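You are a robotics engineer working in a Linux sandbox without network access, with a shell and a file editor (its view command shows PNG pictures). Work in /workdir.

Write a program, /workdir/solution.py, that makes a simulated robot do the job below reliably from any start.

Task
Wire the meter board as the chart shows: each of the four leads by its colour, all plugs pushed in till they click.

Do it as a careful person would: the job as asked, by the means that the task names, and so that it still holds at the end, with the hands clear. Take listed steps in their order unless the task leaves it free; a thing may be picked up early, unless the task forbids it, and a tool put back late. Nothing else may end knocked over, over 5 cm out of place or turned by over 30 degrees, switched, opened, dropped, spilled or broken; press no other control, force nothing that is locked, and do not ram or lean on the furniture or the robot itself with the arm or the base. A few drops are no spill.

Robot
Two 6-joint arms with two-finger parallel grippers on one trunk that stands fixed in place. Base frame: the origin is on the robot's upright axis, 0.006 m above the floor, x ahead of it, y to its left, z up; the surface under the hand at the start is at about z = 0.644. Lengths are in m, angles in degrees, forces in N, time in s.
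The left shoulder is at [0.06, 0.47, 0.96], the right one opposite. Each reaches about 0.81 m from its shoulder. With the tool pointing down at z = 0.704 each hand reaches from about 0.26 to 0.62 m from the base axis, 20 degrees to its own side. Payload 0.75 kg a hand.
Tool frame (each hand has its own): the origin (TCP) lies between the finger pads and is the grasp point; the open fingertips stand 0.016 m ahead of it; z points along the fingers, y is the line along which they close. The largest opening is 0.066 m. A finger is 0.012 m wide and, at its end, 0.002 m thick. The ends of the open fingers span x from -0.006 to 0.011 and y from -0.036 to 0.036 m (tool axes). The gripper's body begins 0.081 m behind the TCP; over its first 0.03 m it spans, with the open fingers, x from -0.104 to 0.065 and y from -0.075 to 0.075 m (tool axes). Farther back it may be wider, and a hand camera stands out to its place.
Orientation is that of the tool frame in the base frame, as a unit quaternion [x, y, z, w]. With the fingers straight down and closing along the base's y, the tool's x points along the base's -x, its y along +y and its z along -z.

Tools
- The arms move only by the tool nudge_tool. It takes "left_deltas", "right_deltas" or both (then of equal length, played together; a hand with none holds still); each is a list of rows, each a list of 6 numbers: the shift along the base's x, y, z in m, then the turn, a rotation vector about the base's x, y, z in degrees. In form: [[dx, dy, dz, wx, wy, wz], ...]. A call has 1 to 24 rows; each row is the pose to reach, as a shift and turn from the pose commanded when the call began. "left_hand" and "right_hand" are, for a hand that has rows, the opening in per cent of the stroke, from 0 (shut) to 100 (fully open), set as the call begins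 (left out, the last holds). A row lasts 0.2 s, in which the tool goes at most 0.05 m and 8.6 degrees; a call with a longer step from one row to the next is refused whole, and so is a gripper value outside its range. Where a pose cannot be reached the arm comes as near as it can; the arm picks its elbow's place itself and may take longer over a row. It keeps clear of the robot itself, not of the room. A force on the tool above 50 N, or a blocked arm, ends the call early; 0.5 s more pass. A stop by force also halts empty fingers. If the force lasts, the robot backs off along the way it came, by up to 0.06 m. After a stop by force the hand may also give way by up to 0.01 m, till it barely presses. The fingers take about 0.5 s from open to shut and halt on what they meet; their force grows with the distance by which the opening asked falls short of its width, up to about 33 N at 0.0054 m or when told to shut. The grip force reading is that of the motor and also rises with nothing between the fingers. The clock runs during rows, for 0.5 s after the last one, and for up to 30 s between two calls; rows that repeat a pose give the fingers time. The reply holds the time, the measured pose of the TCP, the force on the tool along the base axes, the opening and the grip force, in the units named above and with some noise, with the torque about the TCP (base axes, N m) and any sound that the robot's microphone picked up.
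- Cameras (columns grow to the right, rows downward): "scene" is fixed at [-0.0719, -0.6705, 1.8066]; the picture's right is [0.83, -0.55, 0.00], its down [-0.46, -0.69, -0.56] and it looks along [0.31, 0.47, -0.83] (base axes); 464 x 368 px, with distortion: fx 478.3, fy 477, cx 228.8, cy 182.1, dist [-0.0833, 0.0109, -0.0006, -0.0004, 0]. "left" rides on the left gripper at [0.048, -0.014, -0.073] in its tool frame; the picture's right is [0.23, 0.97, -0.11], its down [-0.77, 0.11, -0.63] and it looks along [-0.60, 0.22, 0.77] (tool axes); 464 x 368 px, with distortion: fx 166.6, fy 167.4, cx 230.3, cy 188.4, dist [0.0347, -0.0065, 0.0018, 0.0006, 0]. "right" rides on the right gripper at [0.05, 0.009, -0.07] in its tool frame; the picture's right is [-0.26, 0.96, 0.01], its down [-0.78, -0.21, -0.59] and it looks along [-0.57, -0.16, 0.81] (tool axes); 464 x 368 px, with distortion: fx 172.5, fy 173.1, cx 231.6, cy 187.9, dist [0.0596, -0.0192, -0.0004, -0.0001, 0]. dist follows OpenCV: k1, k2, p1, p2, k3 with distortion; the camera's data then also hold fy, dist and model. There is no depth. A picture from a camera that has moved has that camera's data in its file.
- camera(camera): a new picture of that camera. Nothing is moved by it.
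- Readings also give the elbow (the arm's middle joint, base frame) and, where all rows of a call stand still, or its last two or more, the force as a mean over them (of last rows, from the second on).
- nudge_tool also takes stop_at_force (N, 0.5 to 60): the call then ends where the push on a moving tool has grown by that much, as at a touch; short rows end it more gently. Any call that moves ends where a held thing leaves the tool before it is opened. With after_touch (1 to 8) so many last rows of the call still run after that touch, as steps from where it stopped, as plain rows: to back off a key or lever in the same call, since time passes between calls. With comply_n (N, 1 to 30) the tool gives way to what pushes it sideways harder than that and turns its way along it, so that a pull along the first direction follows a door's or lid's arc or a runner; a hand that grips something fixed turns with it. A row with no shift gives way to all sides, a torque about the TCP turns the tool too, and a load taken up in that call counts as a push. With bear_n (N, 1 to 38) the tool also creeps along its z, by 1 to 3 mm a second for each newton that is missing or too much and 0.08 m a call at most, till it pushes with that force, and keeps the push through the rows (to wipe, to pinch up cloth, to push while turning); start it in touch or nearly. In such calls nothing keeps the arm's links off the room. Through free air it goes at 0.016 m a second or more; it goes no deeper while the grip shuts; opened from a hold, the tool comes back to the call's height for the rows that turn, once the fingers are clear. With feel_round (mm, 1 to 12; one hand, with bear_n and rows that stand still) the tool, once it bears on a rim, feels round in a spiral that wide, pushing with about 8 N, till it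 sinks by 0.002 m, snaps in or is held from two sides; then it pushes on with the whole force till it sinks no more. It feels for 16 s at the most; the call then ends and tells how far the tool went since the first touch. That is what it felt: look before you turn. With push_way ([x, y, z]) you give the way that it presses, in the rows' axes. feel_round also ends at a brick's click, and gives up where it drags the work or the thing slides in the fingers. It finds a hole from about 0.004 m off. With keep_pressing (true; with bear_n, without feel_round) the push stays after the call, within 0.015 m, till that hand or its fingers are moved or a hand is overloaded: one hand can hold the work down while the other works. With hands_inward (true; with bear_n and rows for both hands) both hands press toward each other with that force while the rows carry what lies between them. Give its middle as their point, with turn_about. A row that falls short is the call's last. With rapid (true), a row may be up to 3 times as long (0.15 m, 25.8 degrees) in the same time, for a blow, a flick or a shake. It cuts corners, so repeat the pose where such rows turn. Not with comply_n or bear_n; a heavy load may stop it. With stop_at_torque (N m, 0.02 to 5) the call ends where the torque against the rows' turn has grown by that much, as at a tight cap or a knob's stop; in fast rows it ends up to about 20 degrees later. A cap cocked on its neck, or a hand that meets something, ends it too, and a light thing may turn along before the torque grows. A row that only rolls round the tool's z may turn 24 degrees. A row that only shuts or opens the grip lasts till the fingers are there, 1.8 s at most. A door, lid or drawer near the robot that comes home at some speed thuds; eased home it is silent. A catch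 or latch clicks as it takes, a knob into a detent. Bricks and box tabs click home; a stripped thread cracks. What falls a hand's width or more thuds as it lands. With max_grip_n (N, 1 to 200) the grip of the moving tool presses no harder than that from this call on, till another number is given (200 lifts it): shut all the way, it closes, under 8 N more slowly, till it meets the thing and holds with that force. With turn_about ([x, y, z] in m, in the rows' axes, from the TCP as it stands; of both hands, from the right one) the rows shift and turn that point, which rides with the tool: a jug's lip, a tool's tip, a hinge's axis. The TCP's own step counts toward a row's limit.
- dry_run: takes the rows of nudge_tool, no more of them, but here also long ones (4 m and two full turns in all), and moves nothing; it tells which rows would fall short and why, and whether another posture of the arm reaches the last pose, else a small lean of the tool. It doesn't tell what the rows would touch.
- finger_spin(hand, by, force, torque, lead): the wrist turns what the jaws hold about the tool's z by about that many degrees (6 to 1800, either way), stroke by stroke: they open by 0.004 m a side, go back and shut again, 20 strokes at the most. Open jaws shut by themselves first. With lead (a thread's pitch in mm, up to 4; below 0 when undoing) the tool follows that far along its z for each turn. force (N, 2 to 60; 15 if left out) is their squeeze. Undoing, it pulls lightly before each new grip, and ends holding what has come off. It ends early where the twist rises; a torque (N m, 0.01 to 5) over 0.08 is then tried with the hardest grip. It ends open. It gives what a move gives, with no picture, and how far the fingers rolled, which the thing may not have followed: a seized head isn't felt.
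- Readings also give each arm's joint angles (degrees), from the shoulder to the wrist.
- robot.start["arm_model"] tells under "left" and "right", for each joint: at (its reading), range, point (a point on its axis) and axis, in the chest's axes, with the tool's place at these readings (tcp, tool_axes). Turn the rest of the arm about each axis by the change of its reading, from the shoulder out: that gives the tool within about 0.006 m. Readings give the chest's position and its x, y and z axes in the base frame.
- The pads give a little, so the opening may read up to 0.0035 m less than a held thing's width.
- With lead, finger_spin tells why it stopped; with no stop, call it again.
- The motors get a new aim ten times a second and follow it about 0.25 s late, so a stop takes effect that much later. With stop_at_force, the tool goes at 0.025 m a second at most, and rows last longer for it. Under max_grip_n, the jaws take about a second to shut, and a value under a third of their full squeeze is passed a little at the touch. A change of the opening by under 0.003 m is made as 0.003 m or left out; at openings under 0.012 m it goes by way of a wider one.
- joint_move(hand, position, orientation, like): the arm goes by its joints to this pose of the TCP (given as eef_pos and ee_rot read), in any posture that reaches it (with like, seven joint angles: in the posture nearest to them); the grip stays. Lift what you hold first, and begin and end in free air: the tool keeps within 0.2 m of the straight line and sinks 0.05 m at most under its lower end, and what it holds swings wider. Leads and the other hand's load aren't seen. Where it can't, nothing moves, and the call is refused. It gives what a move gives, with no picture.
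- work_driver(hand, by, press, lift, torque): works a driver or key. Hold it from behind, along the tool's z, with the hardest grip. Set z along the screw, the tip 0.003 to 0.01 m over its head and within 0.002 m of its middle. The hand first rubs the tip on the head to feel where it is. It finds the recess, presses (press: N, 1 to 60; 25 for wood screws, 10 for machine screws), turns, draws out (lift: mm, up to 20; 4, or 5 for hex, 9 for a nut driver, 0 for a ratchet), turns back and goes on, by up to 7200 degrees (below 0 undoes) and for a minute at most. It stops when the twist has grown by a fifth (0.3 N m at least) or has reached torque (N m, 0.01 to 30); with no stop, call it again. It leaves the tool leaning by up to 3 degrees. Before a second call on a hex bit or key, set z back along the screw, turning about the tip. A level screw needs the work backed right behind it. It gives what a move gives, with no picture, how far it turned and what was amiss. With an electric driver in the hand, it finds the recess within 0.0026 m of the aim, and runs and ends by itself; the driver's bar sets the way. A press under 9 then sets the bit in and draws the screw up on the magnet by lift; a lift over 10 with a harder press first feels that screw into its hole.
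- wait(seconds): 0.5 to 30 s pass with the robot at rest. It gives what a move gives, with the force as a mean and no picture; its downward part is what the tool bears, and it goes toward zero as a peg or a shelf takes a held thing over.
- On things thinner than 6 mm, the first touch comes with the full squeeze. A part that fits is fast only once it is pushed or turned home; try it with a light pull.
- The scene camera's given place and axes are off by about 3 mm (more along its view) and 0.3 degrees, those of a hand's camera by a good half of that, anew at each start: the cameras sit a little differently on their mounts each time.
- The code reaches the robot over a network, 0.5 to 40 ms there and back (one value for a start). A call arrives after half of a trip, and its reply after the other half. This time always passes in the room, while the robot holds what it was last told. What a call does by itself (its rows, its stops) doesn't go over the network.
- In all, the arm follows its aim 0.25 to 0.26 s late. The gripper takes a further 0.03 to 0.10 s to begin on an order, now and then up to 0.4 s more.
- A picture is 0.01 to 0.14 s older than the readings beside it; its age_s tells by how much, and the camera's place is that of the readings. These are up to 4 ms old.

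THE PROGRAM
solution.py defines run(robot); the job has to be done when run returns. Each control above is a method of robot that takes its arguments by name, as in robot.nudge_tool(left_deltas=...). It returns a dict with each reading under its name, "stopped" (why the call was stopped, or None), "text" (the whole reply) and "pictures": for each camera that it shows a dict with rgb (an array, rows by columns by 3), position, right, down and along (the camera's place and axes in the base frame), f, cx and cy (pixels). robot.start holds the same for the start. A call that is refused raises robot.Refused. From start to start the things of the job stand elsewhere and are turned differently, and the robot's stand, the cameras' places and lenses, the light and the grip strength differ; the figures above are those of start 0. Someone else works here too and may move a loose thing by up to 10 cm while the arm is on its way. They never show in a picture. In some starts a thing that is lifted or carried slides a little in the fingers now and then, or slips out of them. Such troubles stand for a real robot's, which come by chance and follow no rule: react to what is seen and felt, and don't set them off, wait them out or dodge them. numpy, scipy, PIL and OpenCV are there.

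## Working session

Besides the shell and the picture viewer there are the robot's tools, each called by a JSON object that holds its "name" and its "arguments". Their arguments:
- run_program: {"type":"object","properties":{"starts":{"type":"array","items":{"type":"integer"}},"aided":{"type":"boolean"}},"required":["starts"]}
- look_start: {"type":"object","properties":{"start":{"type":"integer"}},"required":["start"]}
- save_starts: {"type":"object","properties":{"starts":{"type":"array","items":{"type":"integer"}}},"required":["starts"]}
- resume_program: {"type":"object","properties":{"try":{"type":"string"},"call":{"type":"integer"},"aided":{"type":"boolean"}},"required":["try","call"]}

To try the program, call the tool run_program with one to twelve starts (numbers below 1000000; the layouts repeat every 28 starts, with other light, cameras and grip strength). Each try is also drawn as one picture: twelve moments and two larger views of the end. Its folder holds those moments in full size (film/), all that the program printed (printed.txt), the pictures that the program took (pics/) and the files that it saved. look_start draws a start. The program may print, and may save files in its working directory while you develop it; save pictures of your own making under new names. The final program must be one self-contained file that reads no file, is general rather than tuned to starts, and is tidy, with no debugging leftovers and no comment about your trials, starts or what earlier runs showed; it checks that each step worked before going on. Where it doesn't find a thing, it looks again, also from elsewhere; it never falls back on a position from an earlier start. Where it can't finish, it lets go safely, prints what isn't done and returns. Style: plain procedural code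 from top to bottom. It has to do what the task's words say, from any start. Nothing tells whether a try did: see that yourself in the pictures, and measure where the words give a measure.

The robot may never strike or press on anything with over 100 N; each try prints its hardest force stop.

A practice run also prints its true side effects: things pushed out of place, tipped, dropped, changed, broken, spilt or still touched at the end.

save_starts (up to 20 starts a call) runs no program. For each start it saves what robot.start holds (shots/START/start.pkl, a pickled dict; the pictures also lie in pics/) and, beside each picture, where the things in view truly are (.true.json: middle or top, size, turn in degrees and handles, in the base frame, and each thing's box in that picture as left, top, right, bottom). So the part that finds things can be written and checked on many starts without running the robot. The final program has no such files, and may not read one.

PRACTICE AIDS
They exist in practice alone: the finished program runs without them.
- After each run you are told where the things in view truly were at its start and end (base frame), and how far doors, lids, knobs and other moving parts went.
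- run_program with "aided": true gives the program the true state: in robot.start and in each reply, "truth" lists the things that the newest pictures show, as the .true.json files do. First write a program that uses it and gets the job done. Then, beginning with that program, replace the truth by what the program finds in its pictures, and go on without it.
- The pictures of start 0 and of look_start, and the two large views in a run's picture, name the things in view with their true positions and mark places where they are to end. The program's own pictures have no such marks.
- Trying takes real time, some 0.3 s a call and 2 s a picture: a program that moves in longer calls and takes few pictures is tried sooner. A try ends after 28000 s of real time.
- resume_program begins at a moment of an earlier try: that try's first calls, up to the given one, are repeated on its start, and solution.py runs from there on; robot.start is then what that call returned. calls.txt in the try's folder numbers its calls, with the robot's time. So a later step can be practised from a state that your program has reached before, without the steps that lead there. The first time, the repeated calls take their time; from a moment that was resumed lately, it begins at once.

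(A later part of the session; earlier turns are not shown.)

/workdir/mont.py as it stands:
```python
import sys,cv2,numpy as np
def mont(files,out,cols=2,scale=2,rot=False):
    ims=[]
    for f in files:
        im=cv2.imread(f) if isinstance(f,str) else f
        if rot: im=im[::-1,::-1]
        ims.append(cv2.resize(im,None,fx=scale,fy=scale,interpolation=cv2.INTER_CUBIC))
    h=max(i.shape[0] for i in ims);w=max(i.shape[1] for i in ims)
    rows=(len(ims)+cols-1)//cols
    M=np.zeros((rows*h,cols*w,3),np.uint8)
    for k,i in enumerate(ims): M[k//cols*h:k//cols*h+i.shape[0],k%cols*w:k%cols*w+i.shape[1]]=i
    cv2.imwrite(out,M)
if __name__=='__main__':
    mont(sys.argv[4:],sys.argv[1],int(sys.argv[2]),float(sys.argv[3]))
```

{"name": "run_program", "arguments": {"starts": [200,201,202,203,204,205,206,207,208,209,210,211]}}

```text
start 200: the program ran to its end; ended at 462 s after 457 calls; force stops 0; side effects: none; picture: runs/021_start200/film.png
truly, at the start (base frame, m): yellow patch lead middle [0.35, 0.343, 0.653]; yellow network plug middle [0.457, 0.388, 0.657], turned -83.0 degrees; yellow network plug middle [0.441, 0.298, 0.657], turned -91.0 degrees; blue patch lead middle [0.317, 0.111, 0.653]; blue network plug middle [0.389, 0.077, 0.657], turned -156.0 degrees; blue network plug middle [0.4, 0.037, 0.657], turned -116.0 degrees; red patch lead middle [0.38, -0.095, 0.653]; red power plug middle [0.412, 0.006, 0.657], turned -41.0 degrees; red power plug middle [0.446, -0.032, 0.657], turned -12.0 degrees; purple patch lead middle [0.335, -0.247, 0.653]; purple usb plug middle [0.451, -0.211, 0.656], turned -77.0 degrees; purple small usb plug middle [0.405, -0.285, 0.656], turned -74.0 degrees; wiring chart middle [0.744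, 0.011, 0.775], turned -83.0 degrees
truly, at the end (base frame, m): yellow patch lead middle [0.374, 0.207, 0.668]; yellow network plug middle [0.469, 0.255, 0.685], turned -88.0 degrees; yellow network plug middle [0.472, 0.167, 0.687], turned -88.0 degrees; blue patch lead middle [0.386, 0.037, 0.668]; blue network plug middle [0.473, 0.121, 0.687], turned -88.0 degrees; blue network plug middle [0.479, -0.046, 0.686], turned -88.0 degrees; red patch lead middle [0.386, -0.154, 0.668]; red power plug middle [0.478, -0.092, 0.685], turned -88.0 degrees; red power plug middle [0.482, -0.212, 0.686], turned -88.0 degrees; purple patch lead middle [0.393, -0.3, 0.668]; purple usb plug middle [0.483, -0.254, 0.685], turned -87.0 degrees; purple small usb plug middle [0.49, -0.346, 0.688], turned -88.0 degrees
All four leads are plugged in.

start 201: the program ran to its end; ended at 420 s after 393 calls; force stops 0; side effects: none; picture: runs/021_start201/film.png
truly, at the start (base frame, m): yellow patch lead middle [0.324, 0.291, 0.75]; yellow network plug middle [0.459, 0.281, 0.754], turned -103.0 degrees; yellow network plug middle [0.372, 0.23, 0.754], turned -120.0 degrees; blue patch lead middle [0.275, 0.101, 0.753]; blue network plug middle [0.376, 0.13, 0.754], turned -103.0 degrees; blue network plug middle [0.365, 0.089, 0.755], turned -47.0 degrees; red patch lead middle [0.298, 0.019, 0.751]; red power plug middle [0.402, 0.034, 0.754], turned -104.0 degrees; red power plug middle [0.386, -0.054, 0.754], turned -111.0 degrees; purple patch lead middle [0.365, -0.217, 0.75]; purple usb plug middle [0.454, -0.289, 0.753], turned -125.0 degrees; purple small usb plug middle [0.37, -0.315, 0.753], turned -152.0 degrees
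truly, at the end (base frame, m): yellow patch lead middle [0.397, 0.244, 0.767]; yellow network plug middle [0.489, 0.307, 0.788], turned -86.0 degrees; yellow network plug middle [0.495, 0.217, 0.786], turned -87.0 degrees; blue patch lead middle [0.422, 0.052, 0.773]; blue network plug middle [0.498, 0.168, 0.786], turned -84.0 degrees; blue network plug middle [0.509, -0.003, 0.788], turned -86.0 degrees; red patch lead middle [0.423, -0.092, 0.768]; red power plug middle [0.51, -0.05, 0.788], turned -87.0 degrees; red power plug middle [0.517, -0.174, 0.788], turned -88.0 degrees; purple patch lead middle [0.425, -0.262, 0.767]; purple usb plug middle [0.52, -0.217, 0.788], turned -86.0 degrees; purple small usb plug middle [0.523, -0.313, 0.785], turned -87.0 degrees
All four leads are plugged in.

start 202: the program ran to its end; ended at 386 s after 397 calls; force stops 0; side effects: none; picture: runs/021_start202/film.png
truly, at the start (base frame, m): yellow patch lead middle [0.299, 0.332, 0.724]; yellow network plug middle [0.431, 0.302, 0.728], turned -111.0 degrees; yellow network plug middle [0.351, 0.245, 0.728], turned -115.0 degrees; blue patch lead middle [0.331, 0.126, 0.724]; blue network plug middle [0.466, 0.135, 0.728], turned -104.0 degrees; blue network plug middle [0.403, 0.047, 0.728], turned -105.0 degrees; red patch lead middle [0.296, -0.107, 0.724]; red power plug middle [0.392, -0.085, 0.728], turned -111.0 degrees; red power plug middle [0.413, -0.16, 0.728], turned -89.0 degrees; purple patch lead middle [0.342, -0.379, 0.724]; purple usb plug middle [0.425, -0.289, 0.727], turned -65.0 degrees; purple small usb plug middle [0.462, -0.397, 0.727], turned -78.0 degrees
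truly, at the end (base frame, m): yellow patch lead middle [0.439, 0.272, 0.741]; yellow network plug middle [0.552, 0.302, 0.759], turned -97.0 degrees; yellow network plug middle [0.539, 0.205, 0.762], turned -97.0 degrees; blue patch lead middle [0.423, 0.073, 0.741]; blue network plug middle [0.535, 0.153, 0.762], turned -96.0 degrees; blue network plug middle [0.513, -0.033, 0.76], turned -97.0 degrees; red patch lead middle [0.394, -0.134, 0.741]; red power plug middle [0.505, -0.084, 0.76], turned -97.0 degrees; red power plug middle [0.49, -0.218, 0.76], turned -97.0 degrees; purple patch lead middle [0.373, -0.303, 0.741]; purple usb plug middle [0.484, -0.264, 0.759], turned -97.0 degrees; purple small usb plug middle [0.472, -0.367, 0.761], turned -97.0 degrees; food carton middle [0.609, 0.53, 0.797], turned -109.0 degrees; food carton middle [0.693, -0.491, 0.819], turned 114.0 degrees
All four leads are plugged in.

start 203: the program ran to its end; ended at 375 s after 364 calls; force stops 0; side effects: none; picture: runs/021_start203/film.png
truly, at the start (base frame, m): yellow patch lead middle [0.321, 0.29, 0.758]; yellow network plug middle [0.411, 0.286, 0.762], turned -115.0 degrees; yellow network plug middle [0.428, 0.258, 0.762], turned -93.0 degrees; blue patch lead middle [0.331, 0.105, 0.758]; blue network plug middle [0.413, 0.154, 0.762], turned -92.0 degrees; blue network plug middle [0.447, 0.093, 0.762], turned -75.0 degrees; red patch lead middle [0.335, -0.059, 0.758]; red power plug middle [0.418, -0.085, 0.762], turned -136.0 degrees; red power plug middle [0.43, -0.112, 0.762], turned -106.0 degrees; purple patch lead middle [0.288, -0.26, 0.758]; purple usb plug middle [0.363, -0.164, 0.761], turned -50.0 degrees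; purple small usb plug middle [0.366, -0.239, 0.761], turned -30.0 degrees
truly, at the end (base frame, m): yellow patch lead middle [0.406, 0.284, 0.776]; yellow network plug middle [0.503, 0.336, 0.797], turned -86.0 degrees; yellow network plug middle [0.509, 0.246, 0.794], turned -87.0 degrees; blue patch lead middle [0.426, 0.105, 0.776]; blue network plug middle [0.513, 0.197, 0.795], turned -85.0 degrees; blue network plug middle [0.525, 0.026, 0.797], turned -86.0 degrees; red patch lead middle [0.434, -0.091, 0.777]; red power plug middle [0.526, -0.022, 0.796], turned -86.0 degrees; red power plug middle [0.535, -0.146, 0.797], turned -86.0 degrees; purple patch lead middle [0.446, -0.242, 0.776]; purple usb plug middle [0.537, -0.189, 0.796], turned -86.0 degrees; purple small usb plug middle [0.547, -0.285, 0.795], turned -85.0 degrees
All four leads are plugged in.

start 204: the program ran to its end; ended at 424 s after 431 calls; force stops 0; side effects: none; picture: runs/021_start204/film.png
truly, at the start (base frame, m): yellow patch lead middle [0.352, 0.442, 0.849]; yellow network plug middle [0.453, 0.424, 0.853], turned -137.0 degrees; yellow network plug middle [0.44, 0.338, 0.853], turned -115.0 degrees; blue patch lead middle [0.331, 0.16, 0.849]; blue network plug middle [0.466, 0.147, 0.853], turned -116.0 degrees; blue network plug middle [0.408, 0.122, 0.853], turned -80.0 degrees; red patch lead middle [0.388, 0.006, 0.849]; red power plug middle [0.482, -0.061, 0.853], turned -142.0 degrees; red power plug middle [0.462, -0.074, 0.853], turned -119.0 degrees; purple patch lead middle [0.306, -0.226, 0.848]; purple usb plug middle [0.379, -0.129, 0.852], turned -41.0 degrees; purple small usb plug middle [0.402, -0.178, 0.851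], turned -39.0 degrees
truly, at the end (base frame, m): yellow patch lead middle [0.43, 0.36, 0.868]; yellow network plug middle [0.543, 0.408, 0.892], turned -90.0 degrees; yellow network plug middle [0.542, 0.306, 0.889], turned -90.0 degrees; blue patch lead middle [0.439, 0.152, 0.867]; blue network plug middle [0.543, 0.252, 0.889], turned -90.0 degrees; blue network plug middle [0.543, 0.059, 0.892], turned -90.0 degrees; red patch lead middle [0.433, -0.065, 0.869]; red power plug middle [0.541, 0.005, 0.892], turned -90.0 degrees; red power plug middle [0.541, -0.135, 0.891], turned -90.0 degrees; purple patch lead middle [0.43, -0.233, 0.867]; purple usb plug middle [0.541, -0.183, 0.891], turned -90.0 degrees; purple small usb plug middle [0.538, -0.291, 0.887], turned -90.0 degrees; food tin middle [0.569, -0.488, 0.911], turned 71.0 degrees; preserving jar middle [0.714, -0.443, 0.921], turned -148.0 degrees
All four leads are plugged in.

start 205: the program ran to its end; ended at 464 s after 466 calls; force stops 0; side effects: none; picture: runs/021_start205/film.png
truly, at the start (base frame, m): yellow patch lead middle [0.325, 0.211, 0.745]; yellow network plug middle [0.421, 0.19, 0.749], turned -124.0 degrees; yellow network plug middle [0.413, 0.157, 0.749], turned -98.0 degrees; blue patch lead middle [0.315, 0.038, 0.745]; blue network plug middle [0.398, 0.122, 0.749], turned -73.0 degrees; blue network plug middle [0.421, 0.002, 0.749], turned -60.0 degrees; red patch lead middle [0.273, -0.094, 0.745]; red power plug middle [0.369, -0.08, 0.749], turned -110.0 degrees; red power plug middle [0.367, -0.105, 0.749], turned -68.0 degrees; purple patch lead middle [0.339, -0.346, 0.745]; purple usb plug middle [0.329, -0.241, 0.748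], turned -24.0 degrees; purple small usb plug middle [0.426, -0.272, 0.748], turned -30.0 degrees
truly, at the end (base frame, m): yellow patch lead middle [0.397, 0.215, 0.762]; yellow network plug middle [0.497, 0.254, 0.783], turned -93.0 degrees; yellow network plug middle [0.493, 0.164, 0.781], turned -92.0 degrees; blue patch lead middle [0.396, 0.042, 0.762]; blue network plug middle [0.491, 0.117, 0.781], turned -92.0 degrees; blue network plug middle [0.483, -0.052, 0.783], turned -93.0 degrees; red patch lead middle [0.382, -0.157, 0.763]; red power plug middle [0.479, -0.099, 0.783], turned -92.0 degrees; red power plug middle [0.474, -0.221, 0.783], turned -92.0 degrees; purple patch lead middle [0.376, -0.308, 0.764]; purple usb plug middle [0.472, -0.264, 0.784], turned -92.0 degrees; purple small usb plug middle [0.469, -0.358, 0.782], turned -92.0 degrees; food tin middle [0.659, -0.441, 0.799], turned -176.0 degrees
All four leads are plugged in.

start 206: the program ran to its end; ended at 357 s after 358 calls; force stops 0; side effects: none; picture: runs/021_start206/film.png
truly, at the start (base frame, m): yellow patch lead middle [0.324, 0.46, 0.85]; yellow network plug middle [0.391, 0.473, 0.855], turned -158.0 degrees; yellow network plug middle [0.451, 0.38, 0.855], turned -114.0 degrees; blue patch lead middle [0.343, 0.241, 0.85]; blue network plug middle [0.482, 0.215, 0.855], turned -142.0 degrees; blue network plug middle [0.312, 0.085, 0.855], turned -173.0 degrees; red patch lead middle [0.308, -0.122, 0.85]; red power plug middle [0.399, -0.091, 0.854], turned -105.0 degrees; red power plug middle [0.433, -0.122, 0.854], turned -80.0 degrees; purple patch lead middle [0.305, -0.252, 0.85]; purple usb plug middle [0.395, -0.161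, 0.853], turned -86.0 degrees; purple small usb plug middle [0.431, -0.336, 0.853], turned -98.0 degrees
truly, at the end (base frame, m): yellow patch lead middle [0.44, 0.324, 0.869]; yellow network plug middle [0.553, 0.384, 0.893], turned -92.0 degrees; yellow network plug middle [0.549, 0.282, 0.891], turned -93.0 degrees; blue patch lead middle [0.439, 0.133, 0.869]; blue network plug middle [0.547, 0.228, 0.891], turned -92.0 degrees; blue network plug middle [0.54, 0.035, 0.893], turned -93.0 degrees; red patch lead middle [0.426, -0.086, 0.871]; red power plug middle [0.537, -0.019, 0.893], turned -93.0 degrees; red power plug middle [0.53, -0.159, 0.893], turned -92.0 degrees; purple patch lead middle [0.414, -0.252, 0.869]; purple usb plug middle [0.529, -0.207, 0.893], turned -93.0 degrees; purple small usb plug middle [0.518, -0.314, 0.888], turned -92.0 degrees; food carton middle [0.601, -0.54, 0.945], turned -81.0 degrees
All four leads are plugged in.

start 207: the program ran to its end; ended at 427 s after 409 calls; force stops 0; side effects: none; picture: runs/021_start207/film.png
truly, at the start (base frame, m): yellow patch lead middle [0.266, 0.325, 0.735]; yellow network plug middle [0.371, 0.401, 0.739], turned -66.0 degrees; yellow network plug middle [0.356, 0.281, 0.739], turned -97.0 degrees; blue patch lead middle [0.339, 0.154, 0.735]; blue network plug middle [0.393, 0.124, 0.739], turned -137.0 degrees; blue network plug middle [0.448, 0.109, 0.739], turned -144.0 degrees; red patch lead middle [0.312, 0.045, 0.735]; red power plug middle [0.432, -0.012, 0.739], turned -133.0 degrees; red power plug middle [0.272, -0.068, 0.739], turned -170.0 degrees; purple patch lead middle [0.334, -0.278, 0.735]; purple usb plug middle [0.433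, -0.219, 0.738], turned -88.0 degrees; purple small usb plug middle [0.432, -0.327, 0.738], turned -86.0 degrees; wiring chart middle [0.73, -0.045, 0.858], turned -86.0 degrees
truly, at the end (base frame, m): yellow patch lead middle [0.392, 0.248, 0.752]; yellow network plug middle [0.492, 0.294, 0.773], turned -95.0 degrees; yellow network plug middle [0.486, 0.204, 0.771], turned -95.0 degrees; blue patch lead middle [0.396, 0.075, 0.765]; blue network plug middle [0.469, -0.014, 0.772], turned -95.0 degrees; blue network plug middle [0.482, 0.156, 0.771], turned -94.0 degrees; red patch lead middle [0.363, -0.115, 0.753]; red power plug middle [0.463, -0.061, 0.773], turned -94.0 degrees; red power plug middle [0.453, -0.184, 0.773], turned -96.0 degrees; purple patch lead middle [0.348, -0.266, 0.753]; purple usb plug middle [0.45, -0.226, 0.772], turned -95.0 degrees; purple small usb plug middle [0.439, -0.321, 0.773], turned -95.0 degrees; food tin middle [0.363, 0.589, 0.787], turned -153.0 degrees
All four leads are plugged in.

start 208: the program ran to its end; ended at 368 s after 375 calls; force stops 0; side effects: none; picture: runs/021_start208/film.png
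truly, at the start (base frame, m): yellow patch lead middle [0.302, 0.37, 0.823]; yellow network plug middle [0.428, 0.451, 0.828], turned -83.0 degrees; yellow network plug middle [0.38, 0.253, 0.828], turned -113.0 degrees; blue patch lead middle [0.317, 0.172, 0.823]; blue network plug middle [0.433, 0.226, 0.828], turned -89.0 degrees; blue network plug middle [0.414, 0.075, 0.828], turned -116.0 degrees; red patch lead middle [0.391, -0.015, 0.823]; red power plug middle [0.501, -0.015, 0.827], turned -121.0 degrees; red power plug middle [0.486, -0.092, 0.827], turned -104.0 degrees; purple patch lead middle [0.365, -0.241, 0.823]; purple usb plug middle [0.451, -0.167, 0.826], turned -67.0 degrees; purple small usb plug middle [0.487, -0.243, 0.826], turned -76.0 degrees
truly, at the end (base frame, m): yellow patch lead middle [0.416, 0.317, 0.842]; yellow network plug middle [0.524, 0.367, 0.866], turned -89.0 degrees; yellow network plug middle [0.526, 0.267, 0.863], turned -89.0 degrees; blue patch lead middle [0.426, 0.119, 0.843]; blue network plug middle [0.527, 0.215, 0.863], turned -88.0 degrees; blue network plug middle [0.53, 0.027, 0.866], turned -89.0 degrees; red patch lead middle [0.425, -0.096, 0.844]; red power plug middle [0.529, -0.025, 0.866], turned -89.0 degrees; red power plug middle [0.532, -0.161, 0.866], turned -89.0 degrees; purple patch lead middle [0.426, -0.263, 0.843]; purple usb plug middle [0.533, -0.208, 0.865], turned -89.0 degrees; purple small usb plug middle [0.532, -0.313, 0.863], turned -89.0 degrees; drink can middle [0.53, 0.612, 0.88], turned -86.0 degrees
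All four leads are plugged in.

start 209: the program ran to its end; ended at 421 s after 428 calls; force stops 0; side effects: none; picture: runs/021_start209/film.png
truly, at the start (base frame, m): yellow patch lead middle [0.316, 0.343, 0.662]; yellow network plug middle [0.426, 0.318, 0.666], turned -128.0 degrees; yellow network plug middle [0.349, 0.229, 0.666], turned -146.0 degrees; blue patch lead middle [0.251, 0.007, 0.664]; blue network plug middle [0.298, 0.109, 0.666], turned -56.0 degrees; blue network plug middle [0.375, 0.004, 0.667], turned -63.0 degrees; red patch lead middle [0.33, 0.002, 0.662]; red power plug middle [0.435, 0.025, 0.666], turned -101.0 degrees; red power plug middle [0.419, -0.059, 0.666], turned -101.0 degrees; purple patch lead middle [0.184, -0.127, 0.661]; purple usb plug middle [0.28, -0.112, 0.665], turned -107.0 degrees; purple small usb plug middle [0.283, -0.162, 0.665], turned -86.0 degrees
truly, at the end (base frame, m): yellow patch lead middle [0.379, 0.275, 0.678]; yellow network plug middle [0.481, 0.315, 0.695], turned -93.0 degrees; yellow network plug middle [0.476, 0.225, 0.697], turned -93.0 degrees; blue patch lead middle [0.377, 0.1, 0.679]; blue network plug middle [0.473, 0.177, 0.697], turned -93.0 degrees; blue network plug middle [0.465, 0.008, 0.696], turned -93.0 degrees; red patch lead middle [0.361, -0.096, 0.679]; red power plug middle [0.46, -0.039, 0.696], turned -93.0 degrees; red power plug middle [0.454, -0.162, 0.696], turned -93.0 degrees; purple patch lead middle [0.352, -0.248, 0.679]; purple usb plug middle [0.452, -0.205, 0.696], turned -93.0 degrees; purple small usb plug middle [0.445, -0.299, 0.697], turned -93.0 degrees
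All four leads are plugged in.

start 210: the program ran to its end; ended at 366 s after 371 calls; force stops 0; side effects: none; picture: runs/021_start210/film.png
truly, at the start (base frame, m): yellow patch lead middle [0.37, 0.297, 0.831]; yellow network plug middle [0.43, 0.353, 0.835], turned -81.0 degrees; yellow network plug middle [0.484, 0.361, 0.835], turned -59.0 degrees; blue patch lead middle [0.318, 0.137, 0.83]; blue network plug middle [0.404, 0.155, 0.835], turned -135.0 degrees; blue network plug middle [0.44, 0.083, 0.835], turned -97.0 degrees; red patch lead middle [0.296, -0.013, 0.83]; red power plug middle [0.415, 0.045, 0.834], turned -84.0 degrees; red power plug middle [0.379, -0.12, 0.834], turned -126.0 degrees; purple patch lead middle [0.41, -0.315, 0.83]; purple usb plug middle [0.496, -0.296, 0.833], turned -112.0 degrees; purple small usb plug middle [0.533, -0.34, 0.833], turned -81.0 degrees
truly, at the end (base frame, m): yellow patch lead middle [0.422, 0.276, 0.85]; yellow network plug middle [0.525, 0.339, 0.873], turned -86.0 degrees; yellow network plug middle [0.532, 0.241, 0.87], turned -85.0 degrees; blue patch lead middle [0.441, 0.087, 0.849]; blue network plug middle [0.535, 0.19, 0.87], turned -87.0 degrees; blue network plug middle [0.548, 0.004, 0.873], turned -87.0 degrees; red patch lead middle [0.449, -0.122, 0.852]; red power plug middle [0.549, -0.048, 0.873], turned -87.0 degrees; red power plug middle [0.558, -0.183, 0.873], turned -86.0 degrees; purple patch lead middle [0.456, -0.286, 0.849]; purple usb plug middle [0.559, -0.229, 0.873], turned -86.0 degrees; purple small usb plug middle [0.564, -0.333, 0.867], turned -86.0 degrees; food tin middle [0.516, 0.551, 0.891], turned 153.0 degrees
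All four leads are plugged in.

start 211: the program ran to its end; ended at 446 s after 428 calls; force stops 0; side effects: none; picture: runs/021_start211/film.png
truly, at the start (base frame, m): yellow patch lead middle [0.379, 0.231, 0.723]; yellow network plug middle [0.461, 0.337, 0.727], turned -61.0 degrees; yellow network plug middle [0.506, 0.198, 0.727], turned -73.0 degrees; blue patch lead middle [0.373, 0.112, 0.723]; blue network plug middle [0.477, 0.039, 0.727], turned -84.0 degrees; blue network plug middle [0.404, 0.042, 0.727], turned -128.0 degrees; red patch lead middle [0.408, -0.164, 0.723]; red power plug middle [0.464, -0.042, 0.727], turned -50.0 degrees; red power plug middle [0.52, -0.144, 0.727], turned -45.0 degrees; purple patch lead middle [0.341, -0.263, 0.723]; purple usb plug middle [0.485, -0.282, 0.726], turned -130.0 degrees; purple small usb plug middle [0.376, -0.354, 0.726], turned -130.0 degrees
truly, at the end (base frame, m): yellow patch lead middle [0.415, 0.235, 0.74]; yellow network plug middle [0.525, 0.282, 0.759], turned -90.0 degrees; yellow network plug middle [0.525, 0.183, 0.761], turned -91.0 degrees; blue patch lead middle [0.428, 0.047, 0.738]; blue network plug middle [0.526, 0.129, 0.761], turned -89.0 degrees; blue network plug middle [0.527, -0.059, 0.759], turned -90.0 degrees; red patch lead middle [0.419, -0.182, 0.739]; red power plug middle [0.525, -0.112, 0.759], turned -90.0 degrees; red power plug middle [0.526, -0.249, 0.758], turned -90.0 degrees; purple patch lead middle [0.423, -0.369, 0.74]; purple usb plug middle [0.525, -0.296, 0.758], turned -91.0 degrees; purple small usb plug middle [0.525, -0.402, 0.761], turned -90.0 degrees; food carton middle [0.476, 0.567, 0.813], turned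 -61.0 degrees
All four leads are plugged in.
```

View /workdir/runs/021_start207/film.png

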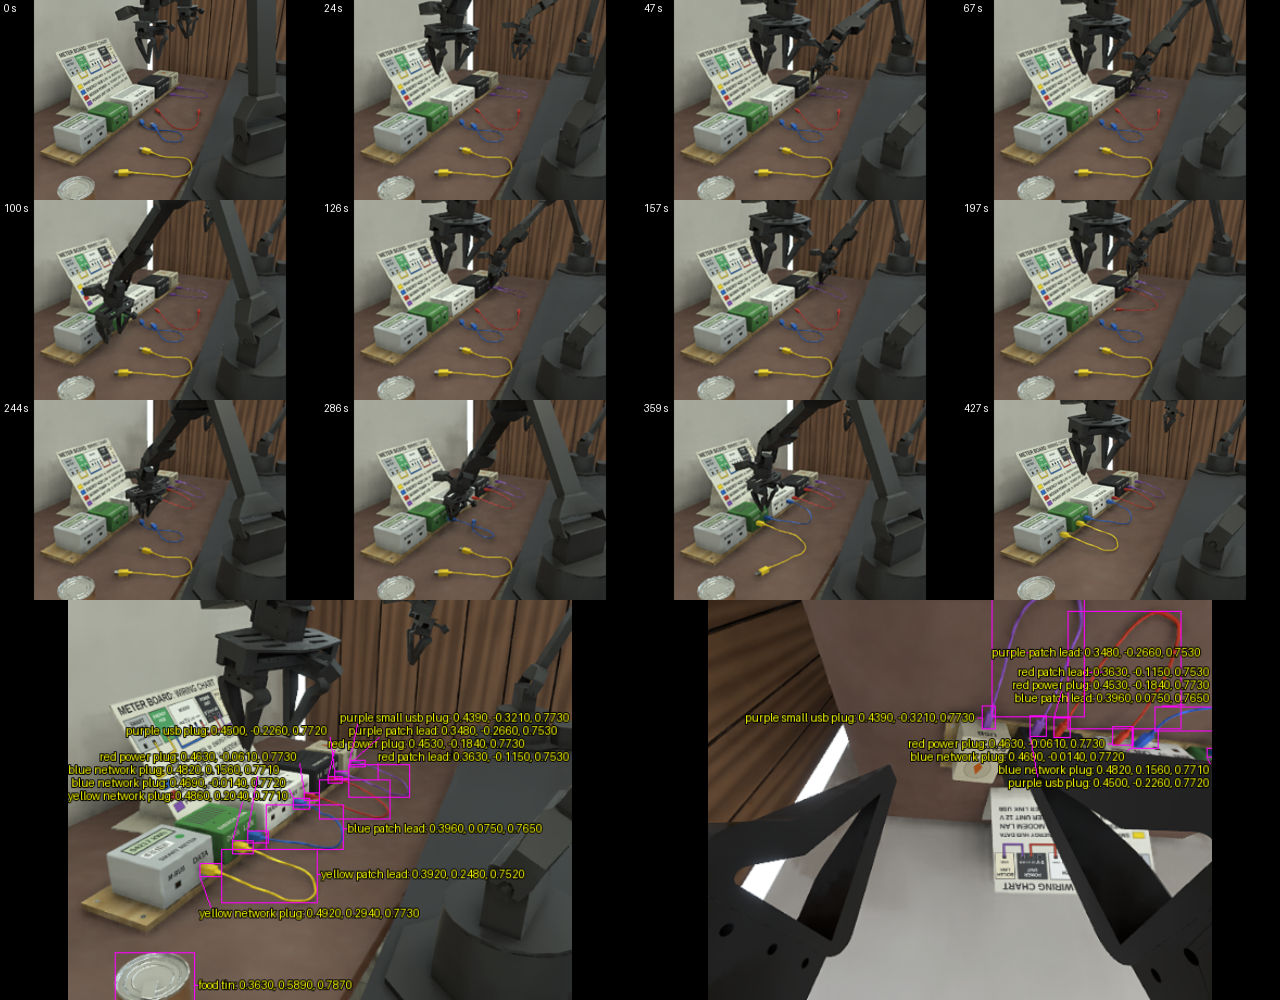

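```bash
cd /workdir && ls runs/021_start207 runs/021_start207/film; head -c 600 runs/021_start207/calls.txt; echo; for d in runs/021_start*; do echo -n "$(basename $d): $(grep -c -i snap $d/calls.txt) "; done; ls runs/021_start207/pics | tail -5
```

```text
runs/021_start207:
calls.txt
film
film.png
pics
printed.txt
solution.py

runs/021_start207/film:
00_0s.png
01_24s.png
02_47s.png
03_67s.png
04_100s.png
05_126s.png
06_157s.png
07_197s.png
08_244s.png
09_286s.png
10_359s.png
11_427s.png
1 1.3 s joint_move
2 3.0 s joint_move
3 3.0 s dry_run
4 5.6 s nudge_tool
5 5.6 s camera
6 5.7 s dry_run
7 7.7 s nudge_tool
8 7.7 s camera
9 7.8 s dry_run
10 9.7 s nudge_tool
11 9.8 s camera
12 9.8 s dry_run
13 11.8 s nudge_tool
14 11.8 s camera
15 11.9 s dry_run
16 14.1 s nudge_tool
17 14.1 s camera
18 15.2 s dry_run
19 17.7 s nudge_tool
20 17.7 s camera
21 17.8 s dry_run
22 19.8 s nudge_tool
23 19.8 s camera
24 19.9 s dry_run
25 21.9 s nudge_tool
26 21.9 s camera
27 22.0 s dry_run
28 23.9 s nudge_tool
29 24.0 s camera
30 24.1 s dry_run
31 26.2 s nudge_tool
32 26.2 s camera
33 30.4 s dry_run
3
021_start200: 0 021_start201: 0 021_start202: 0 021_start203: 0 021_start204: 0 021_start205: 0 021_start206: 0 021_start207: 0 021_start208: 0 021_start209: 0 021_start210: 0 021_start211: 0 442_right.png
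445_right.json
445_right.png
448_right.json
448_right.png
```

```bash
cd /workdir && cp solution.py final_v1.py && cat > ends.py <<'E'
import glob,sys,cv2,numpy as np
from mont import mont
ims=[]
for d in sorted(glob.glob(f'runs/{sys.argv[1]}_start*')):
    for f in sorted(glob.glob(d+'/pics/*.png'))[-8:]:
        im=cv2.imread(f)[::-1,::-1];x=205 if 'right' in f else 262
        im=im[125:245,x-48:x+48].copy();ims.append(im)
    cv2.putText(ims[-8],d[-3:],(1,12),0,.45,(0,255,0))
mont(ims,'v/a.png',16,1)
E
python3 ends.py 021 && echo ok
```

```text
ok
```

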